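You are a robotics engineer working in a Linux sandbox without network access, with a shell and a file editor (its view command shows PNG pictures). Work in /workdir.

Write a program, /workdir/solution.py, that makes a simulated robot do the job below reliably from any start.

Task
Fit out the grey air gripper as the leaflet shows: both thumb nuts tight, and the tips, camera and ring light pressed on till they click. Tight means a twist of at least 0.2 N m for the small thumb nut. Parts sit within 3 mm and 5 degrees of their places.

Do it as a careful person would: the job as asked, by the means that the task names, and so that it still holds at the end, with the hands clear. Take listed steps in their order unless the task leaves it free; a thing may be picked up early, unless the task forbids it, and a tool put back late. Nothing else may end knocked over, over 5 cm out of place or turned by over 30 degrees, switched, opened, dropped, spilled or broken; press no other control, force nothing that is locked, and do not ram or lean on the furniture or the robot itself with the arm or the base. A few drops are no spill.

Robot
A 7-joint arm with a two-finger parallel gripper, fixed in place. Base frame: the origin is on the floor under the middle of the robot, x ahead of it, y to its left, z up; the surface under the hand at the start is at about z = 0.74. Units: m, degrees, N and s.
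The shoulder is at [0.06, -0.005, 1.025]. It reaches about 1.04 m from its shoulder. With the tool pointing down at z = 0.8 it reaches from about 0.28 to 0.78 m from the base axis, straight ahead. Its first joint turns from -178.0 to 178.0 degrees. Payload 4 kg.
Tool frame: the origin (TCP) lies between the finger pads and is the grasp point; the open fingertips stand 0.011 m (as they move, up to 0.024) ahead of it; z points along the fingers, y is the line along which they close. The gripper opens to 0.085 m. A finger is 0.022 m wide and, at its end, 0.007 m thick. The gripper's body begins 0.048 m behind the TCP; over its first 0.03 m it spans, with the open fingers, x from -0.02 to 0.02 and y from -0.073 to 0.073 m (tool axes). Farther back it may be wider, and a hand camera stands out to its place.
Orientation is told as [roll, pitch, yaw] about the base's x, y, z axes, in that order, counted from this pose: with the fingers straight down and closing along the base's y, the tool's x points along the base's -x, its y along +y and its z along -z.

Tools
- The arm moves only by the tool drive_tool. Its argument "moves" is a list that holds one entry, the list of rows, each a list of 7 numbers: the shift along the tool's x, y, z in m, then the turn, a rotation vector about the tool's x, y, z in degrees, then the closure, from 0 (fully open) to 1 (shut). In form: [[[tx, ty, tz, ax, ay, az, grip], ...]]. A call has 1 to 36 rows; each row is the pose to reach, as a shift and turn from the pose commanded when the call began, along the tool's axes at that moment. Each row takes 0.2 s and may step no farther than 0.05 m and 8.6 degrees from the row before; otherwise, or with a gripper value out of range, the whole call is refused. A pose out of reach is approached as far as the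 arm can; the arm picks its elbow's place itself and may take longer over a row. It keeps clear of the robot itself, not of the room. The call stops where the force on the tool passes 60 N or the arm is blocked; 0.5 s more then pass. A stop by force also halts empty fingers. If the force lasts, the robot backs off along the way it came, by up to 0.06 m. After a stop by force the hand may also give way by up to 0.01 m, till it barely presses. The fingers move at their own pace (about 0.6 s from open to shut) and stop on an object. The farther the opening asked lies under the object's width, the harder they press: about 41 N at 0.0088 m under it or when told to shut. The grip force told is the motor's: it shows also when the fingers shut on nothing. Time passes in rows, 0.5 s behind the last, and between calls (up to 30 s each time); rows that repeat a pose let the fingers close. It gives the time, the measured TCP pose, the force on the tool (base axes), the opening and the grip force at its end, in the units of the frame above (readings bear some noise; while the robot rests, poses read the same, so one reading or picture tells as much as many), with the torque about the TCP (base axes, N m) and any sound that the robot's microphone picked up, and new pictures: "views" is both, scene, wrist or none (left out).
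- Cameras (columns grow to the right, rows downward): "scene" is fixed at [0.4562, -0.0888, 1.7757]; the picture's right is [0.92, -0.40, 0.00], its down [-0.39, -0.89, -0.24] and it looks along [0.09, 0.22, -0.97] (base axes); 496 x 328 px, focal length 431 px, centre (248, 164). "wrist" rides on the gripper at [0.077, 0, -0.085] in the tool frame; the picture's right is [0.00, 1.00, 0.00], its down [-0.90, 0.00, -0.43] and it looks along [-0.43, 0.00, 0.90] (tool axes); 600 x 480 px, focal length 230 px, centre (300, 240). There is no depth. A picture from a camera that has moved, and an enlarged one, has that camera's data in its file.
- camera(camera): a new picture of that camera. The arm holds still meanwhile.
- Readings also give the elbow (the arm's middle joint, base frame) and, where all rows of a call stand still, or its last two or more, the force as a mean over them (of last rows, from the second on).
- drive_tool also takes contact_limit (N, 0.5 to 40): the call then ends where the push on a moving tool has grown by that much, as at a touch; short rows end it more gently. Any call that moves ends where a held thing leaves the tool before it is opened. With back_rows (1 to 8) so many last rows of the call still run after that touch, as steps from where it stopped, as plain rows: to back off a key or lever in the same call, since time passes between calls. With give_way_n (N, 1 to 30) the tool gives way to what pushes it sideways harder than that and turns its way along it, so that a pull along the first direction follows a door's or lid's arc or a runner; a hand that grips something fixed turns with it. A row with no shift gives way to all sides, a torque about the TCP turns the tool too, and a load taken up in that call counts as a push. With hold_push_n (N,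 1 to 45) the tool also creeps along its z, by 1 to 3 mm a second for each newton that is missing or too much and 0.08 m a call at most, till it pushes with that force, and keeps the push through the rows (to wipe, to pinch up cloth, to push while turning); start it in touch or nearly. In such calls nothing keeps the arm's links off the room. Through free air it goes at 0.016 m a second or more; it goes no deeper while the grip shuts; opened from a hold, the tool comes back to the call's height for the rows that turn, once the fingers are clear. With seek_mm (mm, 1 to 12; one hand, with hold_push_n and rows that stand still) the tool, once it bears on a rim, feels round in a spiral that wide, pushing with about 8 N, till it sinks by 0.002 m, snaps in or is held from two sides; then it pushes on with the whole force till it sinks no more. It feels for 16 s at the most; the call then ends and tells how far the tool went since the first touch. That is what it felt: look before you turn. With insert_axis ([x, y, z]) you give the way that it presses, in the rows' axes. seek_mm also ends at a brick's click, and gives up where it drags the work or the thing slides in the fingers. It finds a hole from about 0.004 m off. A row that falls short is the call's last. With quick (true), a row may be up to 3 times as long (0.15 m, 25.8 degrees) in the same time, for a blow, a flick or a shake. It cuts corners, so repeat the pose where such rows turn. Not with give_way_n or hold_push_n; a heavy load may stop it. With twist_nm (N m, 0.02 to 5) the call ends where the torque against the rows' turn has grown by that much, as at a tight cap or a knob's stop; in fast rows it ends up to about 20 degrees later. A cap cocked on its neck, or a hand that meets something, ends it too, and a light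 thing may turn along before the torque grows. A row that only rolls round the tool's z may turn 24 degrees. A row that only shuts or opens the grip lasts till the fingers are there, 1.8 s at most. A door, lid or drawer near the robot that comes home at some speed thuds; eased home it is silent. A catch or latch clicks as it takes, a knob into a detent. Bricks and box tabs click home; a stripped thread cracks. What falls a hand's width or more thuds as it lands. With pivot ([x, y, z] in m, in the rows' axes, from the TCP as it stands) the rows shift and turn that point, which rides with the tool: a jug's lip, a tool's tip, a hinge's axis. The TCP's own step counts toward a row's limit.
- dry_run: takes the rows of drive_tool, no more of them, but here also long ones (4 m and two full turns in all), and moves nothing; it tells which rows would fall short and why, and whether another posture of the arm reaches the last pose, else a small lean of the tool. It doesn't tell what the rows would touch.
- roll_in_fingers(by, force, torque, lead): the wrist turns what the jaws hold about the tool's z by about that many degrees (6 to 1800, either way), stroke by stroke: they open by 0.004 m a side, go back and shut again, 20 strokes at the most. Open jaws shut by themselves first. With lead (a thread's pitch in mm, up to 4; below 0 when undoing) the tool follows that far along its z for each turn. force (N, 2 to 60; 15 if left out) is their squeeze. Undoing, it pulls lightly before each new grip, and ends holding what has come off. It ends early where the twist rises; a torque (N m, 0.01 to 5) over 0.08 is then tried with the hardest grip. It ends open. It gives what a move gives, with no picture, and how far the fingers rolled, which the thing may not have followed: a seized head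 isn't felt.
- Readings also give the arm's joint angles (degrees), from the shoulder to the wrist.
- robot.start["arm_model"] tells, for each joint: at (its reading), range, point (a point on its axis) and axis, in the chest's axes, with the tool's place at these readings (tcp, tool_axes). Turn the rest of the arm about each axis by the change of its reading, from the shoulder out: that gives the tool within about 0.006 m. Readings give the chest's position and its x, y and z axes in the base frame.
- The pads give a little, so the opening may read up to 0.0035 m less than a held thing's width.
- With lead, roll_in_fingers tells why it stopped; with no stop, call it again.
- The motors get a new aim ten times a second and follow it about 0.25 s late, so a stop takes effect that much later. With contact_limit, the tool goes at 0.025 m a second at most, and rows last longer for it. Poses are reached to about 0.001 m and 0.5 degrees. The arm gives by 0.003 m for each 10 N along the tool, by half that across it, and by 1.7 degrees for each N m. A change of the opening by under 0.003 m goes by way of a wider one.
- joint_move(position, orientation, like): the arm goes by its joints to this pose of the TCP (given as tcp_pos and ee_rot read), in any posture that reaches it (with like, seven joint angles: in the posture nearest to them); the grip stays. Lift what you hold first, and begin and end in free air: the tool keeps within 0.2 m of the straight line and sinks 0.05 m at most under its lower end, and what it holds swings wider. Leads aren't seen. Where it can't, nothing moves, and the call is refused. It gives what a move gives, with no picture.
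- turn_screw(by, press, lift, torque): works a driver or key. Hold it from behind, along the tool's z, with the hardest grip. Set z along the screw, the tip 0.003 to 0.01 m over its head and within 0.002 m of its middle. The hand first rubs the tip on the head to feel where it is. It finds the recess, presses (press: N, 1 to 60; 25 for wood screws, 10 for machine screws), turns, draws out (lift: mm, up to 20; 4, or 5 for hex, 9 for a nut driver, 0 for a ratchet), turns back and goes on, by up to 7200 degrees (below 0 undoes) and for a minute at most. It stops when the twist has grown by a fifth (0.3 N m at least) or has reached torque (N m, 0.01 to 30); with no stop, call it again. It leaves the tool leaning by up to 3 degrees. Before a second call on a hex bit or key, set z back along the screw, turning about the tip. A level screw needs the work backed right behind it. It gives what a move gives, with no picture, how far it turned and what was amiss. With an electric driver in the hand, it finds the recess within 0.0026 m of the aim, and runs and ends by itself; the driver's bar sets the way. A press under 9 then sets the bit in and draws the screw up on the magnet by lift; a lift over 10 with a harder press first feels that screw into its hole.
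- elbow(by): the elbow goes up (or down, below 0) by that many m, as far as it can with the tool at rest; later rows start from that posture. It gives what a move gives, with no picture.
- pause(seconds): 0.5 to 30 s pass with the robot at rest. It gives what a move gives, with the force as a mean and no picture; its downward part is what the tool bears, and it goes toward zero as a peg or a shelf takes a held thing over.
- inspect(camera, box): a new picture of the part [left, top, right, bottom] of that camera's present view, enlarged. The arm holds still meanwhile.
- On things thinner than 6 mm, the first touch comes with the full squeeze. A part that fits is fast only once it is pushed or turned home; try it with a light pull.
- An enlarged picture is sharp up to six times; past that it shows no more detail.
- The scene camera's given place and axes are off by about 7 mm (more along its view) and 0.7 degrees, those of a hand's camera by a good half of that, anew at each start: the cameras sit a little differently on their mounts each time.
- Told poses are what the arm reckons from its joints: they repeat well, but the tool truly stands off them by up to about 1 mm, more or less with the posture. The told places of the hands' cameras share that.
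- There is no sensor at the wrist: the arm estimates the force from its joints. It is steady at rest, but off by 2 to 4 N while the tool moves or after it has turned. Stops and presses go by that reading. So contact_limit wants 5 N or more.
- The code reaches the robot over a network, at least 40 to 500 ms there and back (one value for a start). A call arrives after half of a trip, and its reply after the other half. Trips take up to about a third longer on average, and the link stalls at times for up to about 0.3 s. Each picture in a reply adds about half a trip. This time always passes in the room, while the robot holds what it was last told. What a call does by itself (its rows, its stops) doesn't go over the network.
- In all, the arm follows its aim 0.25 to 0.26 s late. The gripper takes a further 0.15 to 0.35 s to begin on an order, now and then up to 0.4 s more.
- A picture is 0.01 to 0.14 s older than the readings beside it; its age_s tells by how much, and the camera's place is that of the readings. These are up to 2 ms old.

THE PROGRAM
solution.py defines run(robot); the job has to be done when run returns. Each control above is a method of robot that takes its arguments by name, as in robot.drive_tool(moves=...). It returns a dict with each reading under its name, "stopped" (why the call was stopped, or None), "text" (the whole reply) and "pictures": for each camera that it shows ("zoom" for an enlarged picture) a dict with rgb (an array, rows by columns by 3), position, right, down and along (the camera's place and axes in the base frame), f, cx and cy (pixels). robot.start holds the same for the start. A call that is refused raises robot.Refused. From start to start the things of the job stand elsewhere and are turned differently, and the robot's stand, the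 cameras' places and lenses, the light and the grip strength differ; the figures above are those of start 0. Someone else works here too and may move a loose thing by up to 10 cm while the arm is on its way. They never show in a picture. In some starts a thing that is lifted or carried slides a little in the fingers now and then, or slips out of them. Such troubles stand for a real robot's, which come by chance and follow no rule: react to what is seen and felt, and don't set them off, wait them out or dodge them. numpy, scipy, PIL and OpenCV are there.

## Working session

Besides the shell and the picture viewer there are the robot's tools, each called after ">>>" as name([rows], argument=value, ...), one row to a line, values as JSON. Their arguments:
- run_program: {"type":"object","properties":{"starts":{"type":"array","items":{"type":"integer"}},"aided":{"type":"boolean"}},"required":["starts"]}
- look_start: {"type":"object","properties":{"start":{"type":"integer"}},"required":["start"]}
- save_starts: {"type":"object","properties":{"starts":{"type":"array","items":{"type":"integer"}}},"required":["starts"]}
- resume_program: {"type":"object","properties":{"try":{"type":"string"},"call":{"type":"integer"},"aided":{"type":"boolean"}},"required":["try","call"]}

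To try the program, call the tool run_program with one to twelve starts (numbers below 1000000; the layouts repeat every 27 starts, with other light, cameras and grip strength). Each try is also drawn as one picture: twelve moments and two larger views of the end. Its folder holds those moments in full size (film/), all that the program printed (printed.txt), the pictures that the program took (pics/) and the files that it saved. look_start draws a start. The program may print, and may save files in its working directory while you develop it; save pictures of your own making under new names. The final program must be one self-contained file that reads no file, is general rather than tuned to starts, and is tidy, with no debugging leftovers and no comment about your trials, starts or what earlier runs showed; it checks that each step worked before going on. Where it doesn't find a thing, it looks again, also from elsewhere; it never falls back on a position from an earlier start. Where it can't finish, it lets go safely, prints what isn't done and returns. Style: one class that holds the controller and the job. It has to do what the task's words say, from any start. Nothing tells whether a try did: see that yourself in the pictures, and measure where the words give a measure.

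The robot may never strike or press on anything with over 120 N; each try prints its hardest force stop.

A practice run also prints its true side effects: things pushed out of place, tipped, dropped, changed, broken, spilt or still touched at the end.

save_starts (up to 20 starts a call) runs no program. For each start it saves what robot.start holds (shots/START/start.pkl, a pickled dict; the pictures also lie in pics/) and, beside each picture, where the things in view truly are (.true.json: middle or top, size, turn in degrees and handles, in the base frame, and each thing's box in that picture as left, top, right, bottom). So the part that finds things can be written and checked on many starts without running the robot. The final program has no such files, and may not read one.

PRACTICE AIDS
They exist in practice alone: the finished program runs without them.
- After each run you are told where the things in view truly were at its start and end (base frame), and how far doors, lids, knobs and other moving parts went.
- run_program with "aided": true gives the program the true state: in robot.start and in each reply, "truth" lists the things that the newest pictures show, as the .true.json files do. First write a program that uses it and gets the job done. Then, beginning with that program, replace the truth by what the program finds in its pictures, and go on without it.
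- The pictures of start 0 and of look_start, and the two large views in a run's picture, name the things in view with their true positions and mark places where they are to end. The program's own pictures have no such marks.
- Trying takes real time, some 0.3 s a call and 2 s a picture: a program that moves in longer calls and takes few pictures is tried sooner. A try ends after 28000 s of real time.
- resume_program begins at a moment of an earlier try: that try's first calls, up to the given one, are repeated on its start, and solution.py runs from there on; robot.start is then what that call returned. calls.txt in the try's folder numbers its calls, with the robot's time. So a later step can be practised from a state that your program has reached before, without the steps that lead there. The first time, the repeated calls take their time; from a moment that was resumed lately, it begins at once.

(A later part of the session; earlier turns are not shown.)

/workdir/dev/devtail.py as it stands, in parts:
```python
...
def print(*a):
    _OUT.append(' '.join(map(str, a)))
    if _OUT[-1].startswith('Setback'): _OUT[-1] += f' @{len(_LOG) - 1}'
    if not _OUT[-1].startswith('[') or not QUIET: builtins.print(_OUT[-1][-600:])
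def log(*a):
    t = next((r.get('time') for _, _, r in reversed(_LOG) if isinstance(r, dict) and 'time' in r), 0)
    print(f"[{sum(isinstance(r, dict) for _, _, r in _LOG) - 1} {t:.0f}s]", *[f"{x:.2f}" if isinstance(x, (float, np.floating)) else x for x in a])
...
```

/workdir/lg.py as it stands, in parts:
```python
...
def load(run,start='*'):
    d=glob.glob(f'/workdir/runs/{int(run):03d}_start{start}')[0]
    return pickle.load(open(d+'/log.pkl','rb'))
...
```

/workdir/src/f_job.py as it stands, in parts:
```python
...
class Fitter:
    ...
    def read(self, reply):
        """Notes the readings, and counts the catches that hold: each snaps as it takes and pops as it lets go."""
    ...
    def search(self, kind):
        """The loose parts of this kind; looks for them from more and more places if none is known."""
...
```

>>> run_program(starts=[2,10,8,5,6,12,4,14,16,7,17,1], aided=true)

```text
start 2: the program ran to its end; ended at 612 s after 294 calls; force stops 0; side effects: none; picture: runs/025_start2/film.png
truly, at the start (base frame, m): gripper finger middle [0.69, 0.369, 0.773], turned -33.0 degrees; gripper finger middle [0.595, -0.076, 0.773], turned -153.0 degrees; small thumb nut middle [0.729, -0.033, 0.747], turned 59.0 degrees; rubber tip middle [0.529, 0.235, 0.753], turned 132.0 degrees; small thumb nut middle [0.501, 0.122, 0.747], turned 85.0 degrees; rubber tip middle [0.546, 0.076, 0.753], turned -88.0 degrees; small camera middle [0.394, 0.166, 0.767], turned -142.0 degrees; ring light middle [0.585, -0.154, 0.746], turned -174.0 degrees
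truly, at the end (base frame, m): gripper finger middle [0.65, 0.098, 0.868], turned 90.0 degrees; gripper finger middle [0.65, 0.003, 0.868], turned -90.0 degrees; small thumb nut middle [0.65, 0.116, 0.85], turned 56.0 degrees; rubber tip middle [0.65, 0.028, 0.903], turned 134.0 degrees; small thumb nut middle [0.65, -0.016, 0.85], turned 94.0 degrees; rubber tip middle [0.65, 0.072, 0.903], turned -118.0 degrees; small camera middle [0.588, 0.05, 0.823], turned -90.0 degrees; ring light middle [0.588, 0.05, 0.842], turned -174.0 degrees; leaflet middle [0.885, 0.086, 0.873], turned -96.0 degrees
The air gripper is fitted out.

start 10: the program ran to its end; ended at 670 s after 310 calls; force stops 0; side effects: none; picture: runs/025_start10/film.png
truly, at the start (base frame, m): gripper finger middle [0.593, 0.041, 0.773], turned -11.0 degrees; gripper finger middle [0.674, -0.024, 0.773], turned 105.0 degrees; small thumb nut middle [0.75, 0.294, 0.747], turned -66.0 degrees; rubber tip middle [0.655, 0.224, 0.753], turned -74.0 degrees; small thumb nut middle [0.629, 0.148, 0.747], turned 31.0 degrees; rubber tip middle [0.776, -0.209, 0.753], turned -103.0 degrees; small camera middle [0.535, 0.187, 0.767], turned -62.0 degrees; ring light middle [0.469, -0.09, 0.746], turned -46.0 degrees
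truly, at the end (base frame, m): gripper finger middle [0.7, 0.053, 0.868], turned -89.0 degrees; gripper finger middle [0.7, 0.148, 0.868], turned 90.0 degrees; small thumb nut middle [0.7, 0.034, 0.85], turned -89.0 degrees; rubber tip middle [0.7, 0.122, 0.903], turned -75.0 degrees; small thumb nut middle [0.7, 0.166, 0.85], turned 13.0 degrees; rubber tip middle [0.7, 0.079, 0.903], turned -81.0 degrees; small camera middle [0.638, 0.1, 0.823], turned 1.0 degrees; ring light middle [0.638, 0.1, 0.842], turned -45.0 degrees; leaflet middle [0.967, -0.024, 0.873], turned -106.0 degrees
Setback: the fingers missed the rubber tip @242
The air gripper is fitted out.

start 8: the program ran to its end; ended at 598 s after 247 calls; force stops 0; side effects: none; picture: runs/025_start8/film.png
truly, at the start (base frame, m): gripper finger middle [0.534, 0.185, 0.773], turned -44.0 degrees; gripper finger middle [0.765, 0.216, 0.773], turned -54.0 degrees; small thumb nut middle [0.663, 0.108, 0.747], turned 56.0 degrees; rubber tip middle [0.457, 0.28, 0.753], turned 42.0 degrees; small thumb nut middle [0.639, 0.273, 0.747], turned -155.0 degrees; rubber tip middle [0.667, -0.005, 0.753], turned 81.0 degrees; small camera middle [0.543, 0.294, 0.767], turned 172.0 degrees; ring light middle [0.567, 0.102, 0.746], turned -134.0 degrees
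truly, at the end (base frame, m): gripper finger middle [0.7, 0.152, 0.868], turned -90.0 degrees; gripper finger middle [0.7, 0.248, 0.868], turned 90.0 degrees; small thumb nut middle [0.7, 0.134, 0.85], turned 31.0 degrees; rubber tip middle [0.7, 0.222, 0.903], turned 13.0 degrees; small thumb nut middle [0.7, 0.266, 0.85], turned -180.0 degrees; rubber tip middle [0.7, 0.178, 0.903], turned 81.0 degrees; small camera middle [0.638, 0.2, 0.823], turned 180.0 degrees; ring light middle [0.638, 0.2, 0.842], turned -133.0 degrees; leaflet middle [0.98, 0.061, 0.873], turned -102.0 degrees
The air gripper is fitted out.

start 5: the program ran to its end; ended at 755 s after 339 calls; force stops 0; side effects: none; picture: runs/025_start5/film.png
truly, at the start (base frame, m): gripper finger middle [0.79, 0.312, 0.773], turned -4.0 degrees; gripper finger middle [0.643, -0.355, 0.773], turned -38.0 degrees; small thumb nut middle [0.548, 0.061, 0.747], turned -173.0 degrees; rubber tip middle [0.596, 0.289, 0.753], turned 89.0 degrees; small thumb nut middle [0.557, -0.061, 0.747], turned 152.0 degrees; rubber tip middle [0.653, -0.119, 0.753], turned 30.0 degrees; small camera middle [0.631, -0.038, 0.767], turned 67.0 degrees; ring light middle [0.769, -0.171, 0.746], turned -105.0 degrees
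truly, at the end (base frame, m): gripper finger middle [0.7, -0.048, 0.868], turned -90.0 degrees; gripper finger middle [0.7, 0.048, 0.868], turned 90.0 degrees; small thumb nut middle [0.7, 0.066, 0.85], turned 167.0 degrees; rubber tip middle [0.7, 0.022, 0.903], turned 83.0 degrees; small thumb nut middle [0.7, -0.066, 0.85], turned 133.0 degrees; rubber tip middle [0.7, -0.022, 0.903], turned 26.0 degrees; small camera middle [0.638, 0.0, 0.823], turned -1.0 degrees; ring light middle [0.638, 0.0, 0.842], turned -106.0 degrees; leaflet middle [0.979, -0.085, 0.873], turned -80.0 degrees
Setback: the arm was stopped: stopped in row 6: the held thing left the tool; the commanded pose is now the measured one @319
The air gripper is fitted out.

start 6: the program ran to its end; ended at 870 s after 348 calls; force stops 0; side effects: ag tip1 is still touched; picture: runs/025_start6/film.png
truly, at the start (base frame, m): gripper finger middle [0.48, 0.201, 0.773], turned 118.0 degrees; gripper finger middle [0.731, -0.151, 0.773], turned -71.0 degrees; small thumb nut middle [0.675, 0.4, 0.747], turned -97.0 degrees; rubber tip middle [0.737, 0.31, 0.753], turned 93.0 degrees; small thumb nut middle [0.549, -0.053, 0.747], turned 165.0 degrees; rubber tip middle [0.553, 0.052, 0.753], turned -179.0 degrees; small camera middle [0.652, 0.153, 0.767], turned -131.0 degrees; ring light middle [0.578, -0.246, 0.746], turned 20.0 degrees
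truly, at the end (base frame, m): gripper finger middle [0.6, 0.148, 0.868], turned 90.0 degrees; gripper finger middle [0.6, 0.053, 0.868], turned -89.0 degrees; small thumb nut middle [0.6, 0.166, 0.85], turned -117.0 degrees; rubber tip middle [0.6, 0.122, 0.903], turned 77.0 degrees; small thumb nut middle [0.6, 0.034, 0.85], turned 169.0 degrees; rubber tip middle [0.604, 0.087, 0.963], turned 18.0 degrees; small camera middle [0.652, 0.153, 0.767], turned -131.0 degrees; ring light middle [0.578, -0.246, 0.746], turned 20.0 degrees; leaflet middle [0.92, 0.046, 0.873], turned -85.0 degrees
Setback: the finger left the fingers @44
Setback: the fingers missed the thumb nut @103
Setback: the rubber tip sits badly in the fingers @272
Setback: the rubber tip left the fingers @274
Setback: the rubber tip sits badly in the fingers @324
Setback: the rubber tip sits badly in the fingers @326
Setback: the rubber tip sits badly in the fingers @328
Setback: the rubber tip sits badly in the fingers @330
Setback: the rubber tip sits badly in the fingers @332
Setback: the rubber tip sits badly in the fingers @334
Setback: the rubber tip sits badly in the fingers @336
Setback: the rubber tip sits badly in the fingers @338
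Setback: the rubber tip sits badly in the fingers @340
Setback: the rubber tip sits badly in the fingers @342
Setback: the rubber tip sits badly in the fingers @344
Setback: the rubber tip sits badly in the fingers @346
Setback: the rubber tip sits badly in the fingers @348
Not done: rubber tip, camera, ring light

start 12: the program ran to its end; ended at 694 s after 326 calls; force stops 0; side effects: none; picture: runs/025_start12/film.png
truly, at the start (base frame, m): gripper finger middle [0.506, 0.064, 0.773], turned 77.0 degrees; gripper finger middle [0.671, -0.272, 0.773], turned -50.0 degrees; small thumb nut middle [0.64, 0.115, 0.747], turned 160.0 degrees; rubber tip middle [0.551, 0.142, 0.753], turned 66.0 degrees; small thumb nut middle [0.745, 0.074, 0.747], turned -47.0 degrees; rubber tip middle [0.742, -0.307, 0.753], turned -69.0 degrees; small camera middle [0.51, 0.246, 0.767], turned 23.0 degrees; ring light middle [0.656, -0.157, 0.746], turned -154.0 degrees
truly, at the end (base frame, m): gripper finger middle [0.7, 0.049, 0.868], turned 90.0 degrees; gripper finger middle [0.7, -0.048, 0.868], turned -90.0 degrees; small thumb nut middle [0.7, 0.066, 0.85], turned 82.0 degrees; rubber tip middle [0.7, 0.023, 0.903], turned 67.0 degrees; small thumb nut middle [0.7, -0.066, 0.85], turned -35.0 degrees; rubber tip middle [0.7, -0.022, 0.903], turned -9.0 degrees; small camera middle [0.638, 0.0, 0.823], turned 0.0 degrees; ring light middle [0.638, 0.0, 0.842], turned -153.0 degrees; leaflet middle [0.956, -0.088, 0.873], turned -87.0 degrees
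The air gripper is fitted out.

start 4: the program ran to its end; ended at 577 s after 249 calls; force stops 0; side effects: none; picture: runs/025_start4/film.png
truly, at the start (base frame, m): gripper finger middle [0.53, 0.374, 0.773], turned 120.0 degrees; gripper finger middle [0.501, 0.148, 0.773], turned 161.0 degrees; small thumb nut middle [0.703, 0.195, 0.747], turned -110.0 degrees; rubber tip middle [0.747, 0.415, 0.753], turned 81.0 degrees; small thumb nut middle [0.597, -0.199, 0.747], turned 10.0 degrees; rubber tip middle [0.443, 0.066, 0.753], turned 53.0 degrees; small camera middle [0.527, 0.039, 0.767], turned -155.0 degrees; ring light middle [0.67, 0.027, 0.746], turned 122.0 degrees
truly, at the end (base frame, m): gripper finger middle [0.6, 0.148, 0.868], turned 90.0 degrees; gripper finger middle [0.6, 0.052, 0.868], turned -90.0 degrees; small thumb nut middle [0.6, 0.166, 0.85], turned -129.0 degrees; rubber tip middle [0.601, 0.122, 0.903], turned 84.0 degrees; small thumb nut middle [0.6, 0.034, 0.85], turned 19.0 degrees; rubber tip middle [0.6, 0.078, 0.903], turned 53.0 degrees; small camera middle [0.538, 0.1, 0.823], turned -179.0 degrees; ring light middle [0.538, 0.1, 0.842], turned 123.0 degrees; leaflet middle [0.853, 0.053, 0.873], turned -85.0 degrees
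Setback: the fingers missed the thumb nut @108
The air gripper is fitted out.

start 14: the program ran to its end; ended at 695 s after 244 calls; force stops 0; side effects: none; picture: runs/025_start14/film.png
truly, at the start (base frame, m): gripper finger middle [0.464, 0.252, 0.773], turned 123.0 degrees; gripper finger middle [0.545, 0.188, 0.773], turned 159.0 degrees; small thumb nut middle [0.538, 0.128, 0.747], turned -18.0 degrees; rubber tip middle [0.523, 0.249, 0.753], turned 114.0 degrees; small thumb nut middle [0.696, 0.034, 0.747], turned -28.0 degrees; rubber tip middle [0.62, 0.035, 0.753], turned -95.0 degrees; small camera middle [0.636, 0.402, 0.767], turned -75.0 degrees; ring light middle [0.448, -0.109, 0.746], turned 161.0 degrees
truly, at the end (base frame, m): gripper finger middle [0.65, 0.199, 0.868], turned 90.0 degrees; gripper finger middle [0.65, 0.102, 0.868], turned -90.0 degrees; small thumb nut middle [0.65, 0.084, 0.85], turned -11.0 degrees; rubber tip middle [0.65, 0.173, 0.903], turned 114.0 degrees; small thumb nut middle [0.65, 0.216, 0.85], turned -54.0 degrees; rubber tip middle [0.65, 0.128, 0.903], turned -110.0 degrees; small camera middle [0.588, 0.15, 0.823], turned 180.0 degrees; ring light middle [0.588, 0.15, 0.842], turned 159.0 degrees; leaflet middle [0.931, 0.11, 0.873], turned -90.0 degrees
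Setback: the fingers missed the thumb nut @103
The air gripper is fitted out.

start 16: the program ran to its end; ended at 570 s after 243 calls; force stops 0; side effects: none; picture: runs/025_start16/film.png
truly, at the start (base frame, m): gripper finger middle [0.498, 0.071, 0.773], turned 99.0 degrees; gripper finger middle [0.708, -0.006, 0.773], turned -67.0 degrees; small thumb nut middle [0.615, 0.398, 0.747], turned -136.0 degrees; rubber tip middle [0.648, 0.236, 0.753], turned -5.0 degrees; small thumb nut middle [0.588, -0.194, 0.747], turned -47.0 degrees; rubber tip middle [0.579, -0.074, 0.753], turned -140.0 degrees; small camera middle [0.631, 0.295, 0.767], turned -114.0 degrees; ring light middle [0.411, -0.111, 0.746], turned -178.0 degrees
truly, at the end (base frame, m): gripper finger middle [0.65, 0.148, 0.868], turned 91.0 degrees; gripper finger middle [0.65, 0.052, 0.868], turned -90.0 degrees; small thumb nut middle [0.65, 0.166, 0.85], turned -159.0 degrees; rubber tip middle [0.65, 0.122, 0.903], turned -66.0 degrees; small thumb nut middle [0.65, 0.034, 0.85], turned -40.0 degrees; rubber tip middle [0.65, 0.078, 0.903], turned -141.0 degrees; small camera middle [0.588, 0.1, 0.823], turned -90.0 degrees; ring light middle [0.588, 0.1, 0.842], turned 180.0 degrees; leaflet middle [0.92, 0.105, 0.873], turned -94.0 degrees
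Setback: the arm was stopped: stopped in row 5: the held thing left the tool; the commanded pose is now the measured one @224
The air gripper is fitted out.

start 7: the program ran to its end; ended at 672 s after 262 calls; force stops 0; side effects: none; picture: runs/025_start7/film.png
truly, at the start (base frame, m): gripper finger middle [0.746, 0.137, 0.773], turned -147.0 degrees; gripper finger middle [0.815, -0.181, 0.773], turned -69.0 degrees; small thumb nut middle [0.558, -0.073, 0.747], turned -39.0 degrees; rubber tip middle [0.445, -0.048, 0.753], turned -22.0 degrees; small thumb nut middle [0.574, 0.139, 0.747], turned -6.0 degrees; rubber tip middle [0.549, -0.017, 0.753], turned -33.0 degrees; small camera middle [0.574, 0.229, 0.767], turned -101.0 degrees; ring light middle [0.671, -0.12, 0.746], turned -54.0 degrees
truly, at the end (base frame, m): gripper finger middle [0.65, -0.048, 0.868], turned -90.0 degrees; gripper finger middle [0.65, 0.049, 0.868], turned 90.0 degrees; small thumb nut middle [0.65, -0.066, 0.85], turned -89.0 degrees; rubber tip middle [0.65, -0.022, 0.903], turned -23.0 degrees; small thumb nut middle [0.65, 0.066, 0.85], turned -29.0 degrees; rubber tip middle [0.651, 0.023, 0.903], turned -34.0 degrees; small camera middle [0.588, 0.0, 0.823], turned -91.0 degrees; ring light middle [0.588, 0.0, 0.842], turned -112.0 degrees; leaflet middle [0.966, 0.012, 0.873], turned -89.0 degrees
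Setback: the thumb nut left the fingers @63
Setback: the ring light left the fingers @220
The air gripper is fitted out.

start 17: the program ran to its end; ended at 656 s after 295 calls; force stops 0; side effects: none; picture: runs/025_start17/film.png
truly, at the start (base frame, m): gripper finger middle [0.437, -0.294, 0.773], turned -167.0 degrees; gripper finger middle [0.284, -0.797, 0.773], turned -123.0 degrees; small thumb nut middle [0.482, -0.351, 0.747], turned -132.0 degrees; rubber tip middle [0.582, -0.383, 0.753], turned 161.0 degrees; small thumb nut middle [0.421, -0.555, 0.747], turned 31.0 degrees; rubber tip middle [0.2, -0.612, 0.753], turned 37.0 degrees; small camera middle [0.693, -0.355, 0.767], turned -135.0 degrees; ring light middle [0.342, -0.408, 0.746], turned -23.0 degrees
truly, at the end (base frame, m): gripper finger middle [0.425, -0.494, 0.868], turned -135.0 degrees; gripper finger middle [0.494, -0.426, 0.868], turned 45.0 degrees; small thumb nut middle [0.506, -0.413, 0.85], turned -145.0 degrees; rubber tip middle [0.476, -0.444, 0.903], turned 160.0 degrees; small thumb nut middle [0.413, -0.506, 0.85], turned 3.0 degrees; rubber tip middle [0.444, -0.476, 0.903], turned 38.0 degrees; small camera middle [0.416, -0.416, 0.823], turned -135.0 degrees; ring light middle [0.416, -0.416, 0.842], turned -29.0 degrees; leaflet middle [0.586, -0.764, 0.873], turned -128.0 degrees
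Setback: the camera may not be home @238
Setback: the camera may not be home @257
Setback: the camera may not be home @276
The air gripper is fitted out.

start 1: the program ran to its end; ended at 658 s after 295 calls; force stops 0; side effects: none; picture: runs/025_start1/film.png
truly, at the start (base frame, m): gripper finger middle [0.431, 0.318, 0.773], turned -54.0 degrees; gripper finger middle [0.429, 0.071, 0.773], turned 169.0 degrees; small thumb nut middle [0.768, 0.326, 0.747], turned 119.0 degrees; rubber tip middle [0.492, 0.131, 0.753], turned 46.0 degrees; small thumb nut middle [0.519, 0.207, 0.747], turned 151.0 degrees; rubber tip middle [0.457, -0.073, 0.753], turned 42.0 degrees; small camera middle [0.581, 0.471, 0.767], turned -59.0 degrees; ring light middle [0.62, -0.006, 0.746], turned 12.0 degrees
truly, at the end (base frame, m): gripper finger middle [0.6, 0.052, 0.868], turned -90.0 degrees; gripper finger middle [0.6, 0.148, 0.868], turned 90.0 degrees; small thumb nut middle [0.6, 0.034, 0.85], turned 128.0 degrees; rubber tip middle [0.6, 0.122, 0.903], turned 46.0 degrees; small thumb nut middle [0.6, 0.166, 0.85], turned 130.0 degrees; rubber tip middle [0.6, 0.078, 0.903], turned 41.0 degrees; small camera middle [0.538, 0.1, 0.823], turned -90.0 degrees; ring light middle [0.538, 0.1, 0.842], turned 57.0 degrees; leaflet middle [0.855, 0.054, 0.873], turned -75.0 degrees
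Setback: the finger does not go onto its seat @70
Setback: the finger left the fingers @89
The air gripper is fitted out.
```

```bash
cd /workdir/dev && cat > show.py <<'E'
import sys,pickle,glob,re
run,start,a,b=sys.argv[1:5]; a,b=int(a),int(b); word=sys.argv[5] if len(sys.argv)>5 else None
d=f'/workdir/runs/{int(run):03d}_start{start}'
L=pickle.load(open(d+'/log.pkl','rb'))
lines={}
for l in open(d+'/out.txt').read().splitlines():
    m=re.match(r'\[(\d+) ',l) or re.search(r'@(\d+)$',l)
    if m: lines.setdefault(int(m.group(1)),[]).append(l)
last=None
for i in range(a,min(b+1,len(L))):
    n,k,r=L[i]
    if word and isinstance(r,dict):
        t=[(t['centre'],t['yaw'],t['tilt']) for t in r.get('truth',[]) if word in t['name']]
        new=[x for x in t if last is None or x not in last]; last=t
        if 'tcp_pos' in r: print(f' #{i} t{r["time"]:.0f} rows {len(k["moves"][0]) if "moves" in k else n}',r['tcp_pos'],[round(x) for x in r['ee_rot']],round(r['grip_width']*1000,1),r['force'],*new)
    for l in lines.get(i,[]): print(re.sub(r' +',' ',l)[:170])
E
python show.py 25 6 232 330 | grep -v bear; python show.py 25 6 258 276 tip | grep '#'
```

```text
[254 663s] thumb [np.float64(0.2509039063552241), np.float64(0.25553986447967864)]
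[258 670s] seat [ 0.27 0.1 -0. ] -0.26 0.92
[259 670s] seated [-0.12 0.11 -0.73] 0.00 0.98
[259 670s] nut left 0.27 True
[259 670s] pick rubber tip [553.08 52.73 740. ] cost 10.13 w 15 lean 38.66 roll -131.07 room 6.00 [-11.84 -9.21 3. ] [-11.84 -9.21 3. ] REGRASP
[265 712s] part [552.72 51.69 740. ] [0. 0. 3.43] 0.95 (0.92, 1.0)
[268 721s] grip 14.80 [ 0.12 -0.09 -0.29] [0.5, -1.0, -0.2]
[272 729s] held [-0.92 -0.47 0.18] [ 0.11 -3.01 -0.04] 0.97
Setback: the rubber tip sits badly in the fingers @272
[274 735s] ! ['heard: thud', 'stopped in row 16: the held thing left the tool; the commanded pose is now the measured one']
Setback: the rubber tip left the fingers @274
[277 739s] pick rubber tip [737.38 311.03 740. ] cost 3.14 w 15 lean 7.00 roll -10.84 room 6.00 [0. 0. 3.] [0. 0. 3.] direct
[281 749s] part [736.86 311.13 740. ] [0. 0. 1.01] 0.82 (0.94, 0.95)
[285 759s] grip 14.80 [ 0.27 0.02 -0.25] [-0.4, 0.7, 0.2]
[289 766s] held [ 0.55 -0.06 0.04] [-0.01 -0.32 -0. ] 0.73
[289 766s] seat [-0.06 -0.37 0.14] -0.09 0.93
[291 771s] lower [-0.09 0.26 4.07] [-0.1, 0.6, -0.7] True 0
[298 781s] seated [-0.16 0.29 0. ] 0.00 0.84
[298 781s] pick rubber tip [634.6 13.21 747.5 ] cost 8.43 w 15 lean 30.00 roll -48.54 room 3.66 [ 11.16 -10.03 3. ] [ 0. -25. 3.] REGRASP
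[302 788s] part [633.37 11.88 747.5 ] [-94.78 48.38 94.78] 1.00 (0.77, 1.0)
[302 788s] pick rubber tip [633.37 11.88 747.5 ] cost 8.64 w 15 lean 30.00 roll -59.24 room 4.56 [ 8.8 -12.15 3. ] [ 21.65 -12.5 3. ] REGRASP
[306 794s] part [630.18 16.01 740. ] [ 0. 0. -4.7] 0.71 (0.95, 0.85)
[306 794s] pick rubber tip [630.18 16.01 740. ] cost 7.49 w 15 lean 30.00 roll -55.51 room 3.95 [ 9.7 -11.44 3. ] [ 9.7 -11.44 3. ] direct
[310 810s] part [629.64 17.42 740. ] [ 0. 0. -9.82] 0.51 (0.9, 0.72)
[314 821s] grip 14.00 [ 0.42 -0.87 0.15] [0.7, -0.9, -1.0]
[318 829s] held [-0.32 -0.26 0.37] [-1.08 -2.92 0.28] 0.42
[318 829s] held again [ 0.86 -1.19 -7.03] [-0.85 15.2 0.37] 0.61
[321 837s] held [1.13 0.71 0.18] [-1.8 1.12 0.78] 0.57
[321 837s] held again [1.52 0.33 2.12] [ -1.6 -13.73 0.75] 0.81
[324 842s] held [-0.3 -0.13 -0.08] [-0.48 -0.66 0.14] 0.55
[324 842s] held again [ 3.76 -0.55 -4.13] [ 0.54 12.26 -0.14] 0.61
Setback: the rubber tip sits badly in the fingers @324
Setback: the rubber tip sits badly in the fingers @326
Setback: the rubber tip sits badly in the fingers @328
Setback: the rubber tip sits badly in the fingers @330
 #260 t702 rows 1 [0.5992, 0.0347, 0.9028] [0, 0, -146] 22.0 [0.8, 2.1, 0.5]
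 #261 t708 rows 26 [0.535, 0.034, 0.9434] [-10, -34, 56] 22.0 [-0.2, 0.7, 0.4]
 #262 t710 rows 3 [0.5296, 0.0345, 0.943] [0, -39, 38] 22.0 [0.4, 0.8, 1.7]
 #263 t712 rows 4 [0.5294, 0.0349, 0.847] [0, -39, 38] 22.0 [0.0, 1.2, 0.9]
 #266 t718 rows 12 [0.529, 0.0329, 0.7694] [0, -39, 38] 22.0 [0.7, -0.1, 1.1]
 #267 t720 rows 7 [0.5411, 0.0424, 0.7662] [0, -39, 38] 22.0 [0.4, -1.1, -0.3]
 #268 t721 rows 1 [0.5411, 0.0424, 0.7661] [0, -39, 38] 14.8 [0.5, -1.0, -0.2] ([0.553, 0.052, 0.754], -179.0, 0)
 #269 t724 rows 11 [0.5292, 0.0333, 0.7993] [0, -39, 38] 14.8 [0.1, -1.2, -1.5] ([0.541, 0.043, 0.787], -179.0, 0)
 #270 t728 rows 10 [0.5545, -0.113, 0.8679] [0, -39, 68] 14.8 [0.0, -1.9, -0.8] ([0.56, -0.099, 0.855], -148.0, 0)
 #271 t729 rows 4 [0.5541, -0.1136, 0.7952] [0, -39, 68] 14.8 [-0.5, 0.2, -0.6] ([0.56, -0.099, 0.782], -148.0, 0)
 #273 t731 rows 1 [0.5541, -0.1135, 0.7954] [0, -39, 68] 14.8 [-0.5, -0.1, -0.8]
 #274 t735 rows 17 [0.5549, -0.1137, 0.9625] [0, -39, 68] 0.0 [0.1, -0.2, -1.9] ([0.626, 0.022, 0.747], 34.0, 89)
 #275 t736 rows 1 [0.5548, -0.1137, 0.9619] [0, -39, 68] 0.0 [0.1, 0.1, -1.9] ([0.626, 0.022, 0.747], 33.0, 89)
 #276 t738 rows 1 [0.5548, -0.1137, 0.962] [0, -39, 68] 6.1 [0.0, 0.1, -1.8]
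```

```bash
cat /tmp/lying0.txt | cut -c1-170
```

```text
finger [ 0.    1.   -0.03] [  68. -156.]: [2s c10 h3.8 w12 47>45 z1]
finger [ 0.    1.   -0.03] [-242.   35.]: [10s c3 h2.1 w12 0>4 z-0] [1s c3 h2.1 w12 2>2 z-0] [1s c3 h2.1 w12 2>2 z-0] [1s c3 h2.1 w12 2>2 z-0] [1s c3 h2.1 w12 2>2 z-0]
finger [ 0.    1.   -0.03] [218.  36.]: [8s c3 h2.1 w12 0>1 z-0] [1s c10 h3.9 w12 32>60 z1]
finger [ 0.   -1.   -0.03] [ 179. -238.]: [0s c10 h3.8 w12 47>45 z1]
finger [ 0.   -1.   -0.03] [-162.   52.]: [1s c4 h2.1 w12 2>2 z-0] [1s c10 h4.5 w12 32>60 z1]
finger [ 0.   -1.   -0.03] [-100. -102.]: [1s c10 h3.8 w12 47>45 z1]
finger [1. 0. 0.] [-188.  -15.]: [1s c1 h0.6 w16 0>0 z0] [1s c10 h4.3 w16 45>45 z1]
finger [1. 0. 0.] [  58. -116.]: [1s c1 h0.6 w16 0>0 z0] [2s c11 h4.3 w16 45>45 z1]
finger [1. 0. 0.] [240. -10.]: [3s c11 h4.3 w16 30>60 z1]
thumb nut [-1.  0.  0.] [  94. -114.]: [1s c0 h0.0 w26 0>0 z0] [1s c7 h0.2 w26 45>45 z1]
thumb nut [-1.  0.  0.] [111. -66.]: [1s c3 h0.0 w26 30>30 z0] [1s c6 h0.2 w26 45>45 z1]
thumb nut [-1.  0.  0.] [-71. -50.]: [2s c7 h1.0 w26 45>45 z1]
thumb nut [-0.  0. -1.] [  47. -132.]: [4s c9 h1.8 w26 60>30 z0] [1s c8 h0.2 w26 45>45 z1]
thumb nut [-0.  0. -1.] [ 195. -170.]: [2s c9 h1.8 w26 60>30 z0] [2s c7 h0.2 w26 45>45 z1]
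thumb nut [-0.  0. -1.] [-208.   41.]: [4s c8 h1.8 w26 60>30 z0] [1s c1 h0.0 w26 0>0 z0] [1s c1 h0.0 w26 0>0 z0] [1s c1 h0.0 w26 0>0 z0] [1s c1 h0.0 w26 0>0 z0]
rubber tip [-1.  0.  0.] [-130.   57.]: [0s c0 h0.0 w15 0>0 z0] [0s c1 h0.0 w15 0>0 z0] [1s c1 h0.0 w15 0>0 z0] [1s c1 h0.0 w15 0>0 z0] [1s c1 h0.0 w15 0>0 z0]
rubber tip [-1.  0.  0.] [ -82. -197.]: [7s c0 h0.0 w15 1>2 z0] [1s c11 h3.2 w15 45>45 z1]
rubber tip [-1.  0.  0.] [ 148. -169.]: [16s c0 h0.0 w15 0>7 z0] [2s c10 h3.2 w15 45>45 z1]
camera [-1.  0.  0.] [ -48. -181.]: [11s c7 h0.0 w29 45>45 z1]
camera [-1.  0.  0.] [  40. -145.]: [7s c7 h0.0 w29 45>45 z1]
camera [-1.  0.  0.] [-150.   80.]: [5s c5 h0.0 w29 45>45 z1]
ring light [-1.  0.  0.] [-197.  -30.]: [2s c0 h0.0 w44 0>0 z0] [4s c1 h0.0 w44 0>0 z0] [5s c1 h0.0 w44 0>0 z0] [6s c1 h0.0 w44 0>0 z0] [6s c1 h0.0 w44 0>0 z0]
ring light [-1.  0.  0.] [-30.  84.]: [3s c0 h0.0 w44 0>0 z0] [9s c7 h1.5 w44 45>45 z1]
ring light [-1.  0.  0.] [224. -89.]: [7s c8 h1.5 w44 45>45 z1]
ring light [-0.  0. -1.] [ 216. -210.]: [7s c8 h1.7 w44 45>45 z0] [6s c8 h1.5 w44 45>45 z1]
ring light [-0.  0. -1.] [214.  89.]: [7s c7 h1.7 w44 45>45 z0] [4s c8 h1.9 w44 30>60 z1]
ring light [-0.  0. -1.] [182.  93.]: [5s c7 h1.7 w44 45>45 z0] [4s c8 h1.9 w44 30>60 z1]
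```

```bash
cd /workdir/dev && python show.py 25 5 316 332 ring; echo; python show.py 25 16 221 240 ring | grep -v final; echo; grep "final camera\|final body\|pressed" ../runs/025_start17/out.txt; grep -h "final camera" ../runs/025_start*/out.txt | cut -c1-80
```

```text
 #316 t721 rows 2 [0.6398, 0.0015, 0.8719] [0, 0, 149] 26.0 [-6.3, 3.5, 18.4] ([0.638, 0.0, 0.842], -106.0, 0)
[316 721s] bear [1.1 1.3 0.2] [-4.1 6. 16. ] 26.00 4
 #317 t722 rows 1 [0.6398, 0.0015, 0.8718] [0, 0, 149] 26.0 [-6.6, 3.4, 20.6]
[317 722s] bear [1.1 1.3 0.1] [-4.4 5.9 18.2] 26.00 4
 #318 t723 rows 1 [0.6398, 0.0015, 0.8718] [0, 0, 149] 26.0 [-7.0, 3.1, 22.0]
[318 723s] bear [1.1 1.3 0.1] [-4.8 5.6 19.6] 26.00 4
[318 723s] pressed 19.60 1.18 4
 #319 t724 rows 12 [0.6392, 0.0009, 0.872] [0, 0, 149] 28.8 [1.4, -0.6, -4.0]
[319 724s] ! ['stopped in row 6: the held thing left the tool; the commanded pose is now the measured one']
Setback: the arm was stopped: stopped in row 6: the held thing left the tool; the commanded pose is now the measured one @319
 #320 t725 rows 1 [0.6392, 0.0007, 0.872] [0, 0, 149] 26.0 [0.7, 0.0, -2.6]
 #321 t727 rows 1 [0.6391, 0.0007, 0.872] [0, 0, 149] 31.9 [1.0, 0.3, -2.9]
 #322 t730 rows 10 [0.6391, 0.0008, 0.9904] [0, 0, 149] 31.9 [1.7, 1.9, -4.5]
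 #323 t731 rows 3 [0.6391, -0.0005, 0.9898] [0, 0, 149] 31.9 [-0.1, 2.4, -4.1]
 #324 t732 rows 4 [0.638, 0.0007, 0.9041] [0, 0, 149] 31.9 [0.6, 1.3, -2.3]
[325 732s] seated [0.2 0.12 0. ] 0.00 0.96
 #326 t734 rows 1 [0.638, 0.0007, 0.904] [0, 0, 149] 26.3 [1.0, 1.7, -2.4]
 #327 t736 rows 3 [0.6384, -0.0004, 0.8878] [0, 0, 149] 26.3 [-1.2, -1.5, -0.3]
 #328 t739 rows 14 [0.6381, 0.0006, 0.8719] [0, 0, 149] 26.3 [3.3, 1.2, -0.2]
[328 739s] lower [-0.43 0.51 1.28] [3.3, 1.2, -0.2] True 4
 #329 t741 rows 3 [0.6384, 0.0007, 0.8719] [0, 0, 149] 26.3 [-0.3, -0.2, 5.2]
[329 741s] bear [0.3 0.1 0. ] [0.9 1.3 5.5] 26.30 4
 #330 t742 rows 3 [0.6385, 0.0008, 0.8718] [0, 0, 149] 26.9 [-2.7, -0.5, 13.3]
[330 742s] bear [ 0.4 0.2 -0.1] [-1.5 1. 13.6] 26.90 4
 #331 t744 rows 2 [0.6393, 0.0002, 0.872] [0, 0, 149] 18.8 [-5.5, 1.2, 18.6]
[331 744s] bear [ 1.2 -0.4 0.1] [-4.3 2.7 18.9] 18.80 4
 #332 t745 rows 1 [0.64, 0.0016, 0.8714] [0, 0, 149] 26.9 [-4.0, 1.6, 17.5]
[332 745s] bear [ 1.9 1. -0.5] [-2.8 3.1 17.8] 26.90 4

 #221 t543 rows 3 [0.5885, 0.0991, 0.8717] [0, 0, 179] 26.9 [-4.1, -3.7, 19.8] ([0.588, 0.1, 0.842], 180.0, 0)
[221 543s] bear [-0.1 0.5 -0.3] [-1. -4.7 17.3] 26.90 4
 #222 t544 rows 1 [0.5885, 0.0991, 0.8717] [0, 0, 179] 27.3 [-4.7, -3.7, 21.5]
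[222 544s] bear [-0.1 0.5 -0.3] [-1.6 -4.7 19. ] 27.30 4
 #223 t545 rows 1 [0.5887, 0.0993, 0.8717] [0, 0, 179] 27.3 [-5.2, -4.2, 23.4]
[223 545s] bear [ 0.1 0.7 -0.3] [-2.1 -5.2 20.9] 27.30 4
[223 545s] pressed 20.90 1.00 4
 #224 t546 rows 11 [0.5881, 0.0993, 0.8723] [0, 0, 179] 26.0 [2.8, -2.4, -0.7]
[224 546s] ! ['stopped in row 5: the held thing left the tool; the commanded pose is now the measured one']
Setback: the arm was stopped: stopped in row 5: the held thing left the tool; the commanded pose is now the measured one @224
 #225 t547 rows 1 [0.588, 0.0991, 0.8723] [0, 0, 179] 26.0 [2.5, -2.0, -0.8]
 #226 t548 rows 1 [0.588, 0.0991, 0.8723] [0, 0, 179] 31.9 [2.2, -2.2, -0.6]
 #227 t551 rows 10 [0.5885, 0.0988, 0.9901] [0, 0, 179] 31.9 [3.3, -1.1, -1.5]
 #228 t552 rows 3 [0.5886, 0.0989, 0.9898] [0, 0, 180] 31.9 [2.9, -1.4, -1.3]
 #229 t553 rows 4 [0.5869, 0.1004, 0.9027] [0, 0, 180] 31.9 [0.7, -2.0, -1.3]
[230 553s] seated [ 0.3 -0.09 0. ] 0.00 0.98
 #231 t554 rows 1 [0.5871, 0.1005, 0.9035] [0, 0, 180] 26.0 [2.3, -2.6, -1.1]
 #232 t556 rows 3 [0.5885, 0.099, 0.8897] [0, 0, 180] 26.0 [0.1, 1.8, 0.8]
 #233 t559 rows 15 [0.5882, 0.1, 0.8717] [0, 0, 179] 26.0 [-1.5, 0.8, 0.1]
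[233 559s] lower [-0.09 0.65 1. ] [-1.5, 0.8, 0.1] True 4
 #234 t560 rows 3 [0.5886, 0.1, 0.8717] [0, 0, 179] 26.0 [-2.9, 1.7, 5.9]
[234 560s] bear [0.4 0. 0. ] [-3. -0.1 5.1] 26.00 4
 #235 t561 rows 3 [0.5886, 0.1002, 0.8716] [0, 0, 179] 26.5 [-4.7, 1.1, 14.1]
[235 561s] bear [ 0.4 0.2 -0.1] [-4.8 -0.7 13.3] 26.50 4
 #236 t562 rows 2 [0.5886, 0.1003, 0.8716] [0, 0, 179] 26.5 [-5.5, 0.8, 17.8]
[236 562s] bear [ 0.4 0.3 -0.1] [-5.6 -1. 17. ] 26.50 4
 #237 t563 rows 1 [0.5886, 0.1004, 0.8716] [0, 0, 179] 26.9 [-6.5, 0.8, 21.5]
[237 563s] bear [ 0.4 0.4 -0.1] [-6.6 -1. 20.7] 26.90 4
[237 563s] pressed 20.70 0.90 4
 #238 t566 rows 11 [0.5888, 0.0997, 0.9039] [0, 0, 179] 26.0 [0.0, -0.5, -1.1]
[239 566s] seated [0.48 0.22 0. ] 0.00 0.99
 #240 t568 rows 8 [0.5604, 0.2062, 0.9897] [0, 0, -158] 26.0 [0.3, -0.6, -0.5]

[213 544s]   pressed 20.20 -0.12 3
[236 577s] final body [ 0.44 -0.12 -0.32] 0.78
[238 580s] final body [ 0.64  0.77 -0.38] 0.70
[238 580s] final camera [-0.16  0.08  4.41] 0.52 0.54
[251 597s]   pressed 20.20 0.81 4
[255 602s] final body [ 0.51 -0.44 -0.49] 0.76
[257 605s] final body [ 0.47  0.69 -0.33] 0.76
[257 605s] final camera [-0.14  0.07  4.19] 0.23 0.51
[270 622s]   pressed 19.80 0.41 4
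[274 628s] final body [ 0.78 -0.23 -0.65] 0.76
[276 630s] final body [ 0.44  0.61 -0.61] 0.71
[276 630s] final camera [-0.17  0.03  4.42] 0.23 0.57
[289 647s]   pressed 19.90 0.61 4
[293 652s] final body [ 0.73 -0.41 -0.47] 0.76
[295 656s] final body [ 0.53  0.8  -0.54] 0.75
[295 656s] final camera [1.02 0.7  2.7 ] 1.04 0.68
[295 657s] final camera [0.16 0.13 0.81] 0.59 0.88
[310 670s] final camera [ 0.21 -0.16  0.87] 0.94 0.90
[326 694s] final camera [0.16 0.08 0.91] 0.01 0.94
[244 694s] final camera [-0.02 -0.19  0.37] 0.73 0.88
[243 570s] final camera [ 0.17 -0.16  0.81] 0.05 0.88
[238 580s] final camera [-0.16  0.08  4.41] 0.52 0.54
[257 605s] final camera [-0.14  0.07  4.19] 0.23 0.51
[276 630s] final camera [-0.17  0.03  4.42] 0.23 0.57
[295 656s] final camera [1.02 0.7  2.7 ] 1.04 0.68
[294 612s] final camera [0.17 0.16 0.87] 0.01 0.84
[249 577s] final camera [ 0.1  -0.04  0.57] 0.07 0.95
[339 755s] final camera [0.08 0.18 0.74] 0.83 0.80
[262 671s] final camera [0.14 0.16 0.77] 0.89 0.90
[247 598s] final camera [0.04 0.14 0.47] 0.68 0.91
```

```bash
cd /workdir/dev && python show.py 25 1 17 45 finger; python show.py 25 1 46 112 | cut -c1-130; python show.py 25 1 70 92 finger | grep '#'
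```

```text
[17 22s] calib [600.28 99.92] -90.08 [ 3.06 -2.89 3.88] [-0.03 0.34 -0.24] [0.72 0.82 0.78 0.74]
[17 22s] leaflet [857.5 54.72] -74.94 0.68
[17 22s] thumb nut [519.81 207.24 740. ] [0. 0. 2.52] (0.93, 0.93)
[17 22s] ring light [620.19 -5.49 740. ] [0. 0. 2.26] (0.88, 0.95)
[17 22s] rubber tip [456.51 -72.67 740. ] [ 0. 0. -0.52] (0.85, 0.98)
[17 22s] rubber tip [492.87 130.74 740. ] [0. 0. 0.04] (0.84, 1.0)
[17 22s] finger [429.96 71.51 740. ] [ 0. 0. 167.8] (0.8, 0.92)
[17 22s] thumb nut [767.14 324.69 740. ] [ 0. 0. -0.28] (0.84, 0.85)
[17 22s] finger [431.67 317.38 740. ] [ 0. 0. -54.04] (0.77, 0.88)
[17 22s] camera [582.53 473.5 740. ] [ 0. 0. 25.55] (0.83, 0.82)
[17 22s] pick finger [429.96 71.51 740. ] cost 0.80 w 16 lean 0.00 roll -21.68 room 6.00 [0. 0. 3.] [0. 0. 3.] direct
 #18 t37 rows 1 [0.5483, 0.1026, 1.0401] [0, 0, 65] 25.7 [-1.9, 3.1, -0.6]
 #19 t41 rows 15 [0.4549, 0.0658, 1.0396] [0, 0, 168] 25.7 [-1.2, 2.6, -1.6]
 #20 t43 rows 7 [0.4553, 0.0667, 0.8466] [0, 0, 168] 25.7 [-2.1, 2.9, -0.4]
[22 43s] part [429.39 71.81 740. ] [ 0. 0. 168.49] 0.99 (0.77, 0.93)
 #23 t48 rows 9 [0.4545, 0.0664, 0.7911] [0, 0, 168] 25.7 [1.6, 1.8, 1.7]
 #24 t49 rows 2 [0.455, 0.0672, 0.7881] [0, 0, 168] 25.7 [-1.3, 0.7, -1.4]
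 #25 t50 rows 1 [0.4558, 0.0666, 0.7886] [0, 0, 168] 15.8 [-0.7, 0.6, -0.2] ([0.429, 0.072, 0.773], 169.0, 0)
[25 50s] grip 15.80 [ 0.93 -0.03 0.39] [-0.7, 0.6, -0.2]
 #26 t53 rows 8 [0.4546, 0.0665, 0.821] [0, 0, 169] 15.8 [-1.3, -3.1, -2.8] ([0.428, 0.071, 0.805], 170.0, 0)
 #27 t56 rows 16 [0.6012, 0.1217, 0.9422] [0, 0, 90] 15.8 [-2.2, -1.4, -0.6] ([0.601, 0.149, 0.925], 90.0, 3)
 #28 t57 rows 2 [0.6008, 0.1214, 0.9222] [0, 0, 89] 15.8 [0.1, -3.6, -1.3] ([0.601, 0.149, 0.905], 90.0, 2)
[29 57s] held [ 1.12 -0.47 1.66] [-0.01 2.76 -1.54] 0.97
 #30 t59 rows 3 [0.6001, 0.1212, 0.9223] [0, -2, 88] 15.8 [0.9, -2.0, -1.7] ([0.601, 0.149, 0.906], 89.0, 0)
[31 59s] held [-0.2 0.53 0.53] [-0.12 0.3 -0.97] 0.97
[31 59s] seat [-0.03 -0.15 0.02] -0.12 0.81
 #32 t60 rows 3 [0.6, 0.1203, 0.9082] [0, -3, 87] 15.8 [-1.8, -0.9, 0.0] ([0.601, 0.149, 0.892], 88.0, 0)
 #33 t62 rows 17 [0.5992, 0.1188, 0.9045] [0, -3, 87] 15.8 [0.3, 0.8, 0.9] ([0.601, 0.148, 0.889], 87.0, 1)
[33 62s] lower [-0.4 -1.24 20.6 ] [0.3, 0.8, 0.9] True 0
 #34 t64 rows 5 [0.5991, 0.1203, 0.9224] [0, -3, 88] 15.8 [1.5, 0.1, -1.4] ([0.6, 0.148, 0.906], 88.0, 0)
 #35 t65 rows 3 [0.5996, 0.1201, 0.9228] [0, -3, 87] 15.8 [0.1, -0.6, -1.4] ([0.601, 0.149, 0.907], 88.0, 0)
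[36 65s] held [-0.33 0.19 0.36] [-0.08 0.1 -0.28] 0.97
[36 65s] seat [ 0.11 -0.4 -0. ] -0.13 0.80
 #37 t67 rows 3 [0.6003, 0.1197, 0.9084] [0, -3, 87] 15.8 [-0.8, 2.4, 0.9] ([0.602, 0.148, 0.892], 87.0, 0)
 #38 t69 rows 16 [0.5992, 0.1199, 0.9042] [0, -4, 86] 15.8 [1.1, -1.2, -0.3] ([0.601, 0.148, 0.889], 87.0, 1)
[38 69s] lower [-0.51 0.55 19.93] [1.1, -1.2, -0.3] True 0
 #39 t70 rows 5 [0.5994, 0.1197, 0.9226] [0, -3, 87] 15.8 [0.7, -0.9, -1.1] ([0.601, 0.148, 0.907], 87.0, 1)
 #40 t72 rows 3 [0.5992, 0.1197, 0.9225] [0, -3, 87] 15.8 [-0.2, -0.7, -2.3]
[41 72s] held [0.03 0.23 0.35] [-0.12 -0.23 -0.31] 0.98
[41 72s] seat [-0.09 -0.03 -0.01] -0.01 0.79
 #42 t73 rows 3 [0.6003, 0.1192, 0.9087] [0, -3, 87] 15.8 [0.1, -0.3, 1.3] ([0.602, 0.147, 0.893], 87.0, 0)
 #43 t75 rows 16 [0.5988, 0.1188, 0.9046] [0, -3, 86] 15.8 [0.4, -0.4, 2.4] ([0.6, 0.147, 0.889], 87.0, 1)
[43 75s] lower [-0.69 0.18 20.44] [0.4, -0.4, 2.4] True 0
 #44 t76 rows 5 [0.5997, 0.1191, 0.9223] [0, -3, 86] 15.8 [0.5, -1.4, -0.4] ([0.601, 0.147, 0.907], 87.0, 1)
 #45 t78 rows 3 [0.599, 0.1203, 0.9229] [0, -3, 87] 15.8 [0.7, -2.6, -0.8] ([0.601, 0.149, 0.907], 87.0, 1)
[46 78s] held [-0.24 -0.09 0.29] [ 0.04 -0.02 0.14] 0.99
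[46 78s] seat [ 0.04 -0.23 -0.01] -0.04 0.79
[48 81s] lower [-0.24 -0.27 20.22] [2.7, 1.4, -3.0] True 0
[51 84s] held [-0.23 -0.05 0.21] [ 0.01 -0.33 0.06] 0.97
[51 84s] seat [-0.11 -0.24 0. ] -0.08 0.83
[53 89s] lower [ 0.02 -0.38 4.83] [-0.3, 1.7, 2.8] True 0
[56 92s] held [-0.27 -0.03 0.22] [-0.02 -0.02 0.17] 0.97
[56 92s] seat [ 0.17 0.07 -0.01] -0.03 0.78
[58 96s] lower [-0.1 0. 19.31] [-1.5, 1.3, -0.4] True 0
[62 100s] held [0.32 0.07 0.25] [-0.06 -0.68 -0.11] 0.98
[62 100s] seat [ 0.18 -0.16 -0.02] -0.11 0.83
[64 103s] lower [ 0.36 -0.42 20.43] [0.8, -0.8, 1.0] True 0
[67 106s] held [-0.25 0.04 0.31] [ 0. 0. -0.07] 0.99
[67 106s] seat [0.14 0.07 0.02] -0.01 0.77
[69 109s] lower [-0.04 0.23 20.56] [0.5, -0.9, 1.2] True 0
Setback: the finger does not go onto its seat @70
[75 117s] held [-0.13 -0.11 0.32] [0.04 0.19 0.24] 0.99
[77 122s] lower [ 0.81 0.19 -0.5 ] [-0.6, -0.6, 1.8] True 0
[80 126s] pick finger [600.62 339.92 740. ] cost 0.65 w 16 lean 7.00 roll -120.24 room 6.00 [0. 0. 3.] [0. 0. 3.] direct
[83 127s] part [602.85 340.38 740. ] [ 0. 0. 87.09] 0.99 (0.82, 0.86)
[87 136s] grip 15.80 [ 0.45 -0.18 0.63] [-0.5, -1.1, 0.4]
[89 141s] ! ['heard: thud', 'stopped in row 12: the held thing left the tool; the commanded pose is now the measured one']
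Setback: the finger left the fingers @89
[92 145s] pick finger [431.78 317.82 740. ] cost 0.40 w 16 lean 0.00 roll -97.44 room 6.00 [0. 0. 3.] [0. 0. 3.] direct
[96 150s] part [431.75 317.65 740. ] [ 0. 0. -53.95] 1.00 (0.81, 0.97)
[100 159s] grip 15.80 [0.06 0.43 0.29] [-1.2, -2.6, 0.1]
[104 166s] held [-0.03 -0.48 0.01] [-0.06 0.02 0.5 ] 0.93
[104 166s] seat [ 0.14 -0.28 0.04] -0.07 0.76
[106 171s] lower [-0.05 0.4 0.14] [-1.5, 1.2, 2.2] True 0
[110 175s] seated [-0.08 0.6 0. ] -0.11 0.98
 #70 t111 rows 5 [0.5998, 0.1208, 0.923] [0, -2, 87] 15.8 [1.3, -1.9, -2.2] ([0.431, 0.318, 0.773], -54.0, 0) ([0.601, 0.149, 0.907], 87.0, 1)
 #71 t111 rows 1 [0.5997, 0.1208, 0.9226] [0, -2, 87] 15.8 [1.1, -1.7, -1.0] ([0.601, 0.149, 0.907], 87.0, 0)
 #72 t113 rows 6 [0.5994, 0.1206, 0.9899] [0, -2, 87] 15.8 [1.9, -2.2, -1.8] ([0.601, 0.148, 0.974], 87.0, 0)
 #73 t116 rows 8 [0.6003, 0.3119, 0.9896] [0, -2, 87] 15.8 [-0.1, -0.2, -0.2] ([0.602, 0.34, 0.974], 87.0, 0)
 #74 t117 rows 6 [0.6004, 0.3123, 0.8285] [0, -2, 87] 15.8 [0.4, -1.5, -0.6] ([0.602, 0.34, 0.812], 87.0, 0)
 #76 t120 rows 6 [0.5993, 0.3115, 0.7954] [0, -2, 87] 15.8 [-1.1, 0.0, -1.2] ([0.601, 0.339, 0.78], 87.0, 0)
 #77 t122 rows 8 [0.6008, 0.312, 0.7891] [0, -2, 87] 15.8 [-0.6, -0.6, 1.8] ([0.602, 0.34, 0.774], 87.0, 1)
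 #78 t123 rows 1 [0.6008, 0.312, 0.7892] [0, -2, 87] 15.8 [-0.3, -0.4, 1.4]
 #79 t124 rows 1 [0.6008, 0.312, 0.7891] [0, -2, 87] 24.1 [-0.5, -0.3, 1.4] ([0.602, 0.34, 0.773], 87.0, 0)
 #80 t126 rows 7 [0.6001, 0.3116, 0.847] [0, -2, 87] 24.1 [0.4, -0.2, 1.3]
 #81 t127 rows 3 [0.6013, 0.3119, 0.8476] [0, -7, 90] 24.1 [1.0, -0.4, 0.4]
 #84 t131 rows 1 [0.6011, 0.312, 0.8474] [0, -7, 90] 26.1 [0.7, 0.0, -0.1]
 #85 t134 rows 10 [0.6006, 0.3128, 0.7898] [0, -7, 88] 26.1 [1.0, 1.6, 2.1]
 #86 t135 rows 2 [0.6014, 0.3121, 0.7889] [0, -7, 87] 26.1 [-0.8, -0.2, -1.5]
 #87 t136 rows 1 [0.6019, 0.3125, 0.7888] [0, -7, 87] 15.8 [-0.5, -1.1, 0.4] ([0.604, 0.34, 0.773], 87.0, 0)
 #88 t138 rows 7 [0.6017, 0.3132, 0.8208] [0, -7, 87] 15.8 [-2.2, -1.3, -3.5] ([0.603, 0.341, 0.805], 87.0, 0)
 #89 t141 rows 12 [0.5999, 0.1202, 0.9427] [0, -7, 90] 0.0 [-0.3, -1.9, -2.5] ([0.612, 0.289, 0.773], 131.0, 0)
 #90 t142 rows 1 [0.6, 0.1205, 0.9426] [0, -7, 90] 0.0 [-0.5, -2.7, -2.0]
 #91 t144 rows 1 [0.6, 0.1204, 0.9426] [0, -7, 90] 5.9 [-0.1, -2.8, -1.8]
 #92 t145 rows 4 [0.5999, 0.1205, 0.9908] [0, -6, 90] 5.9 [-1.2, 0.1, -4.4]
```

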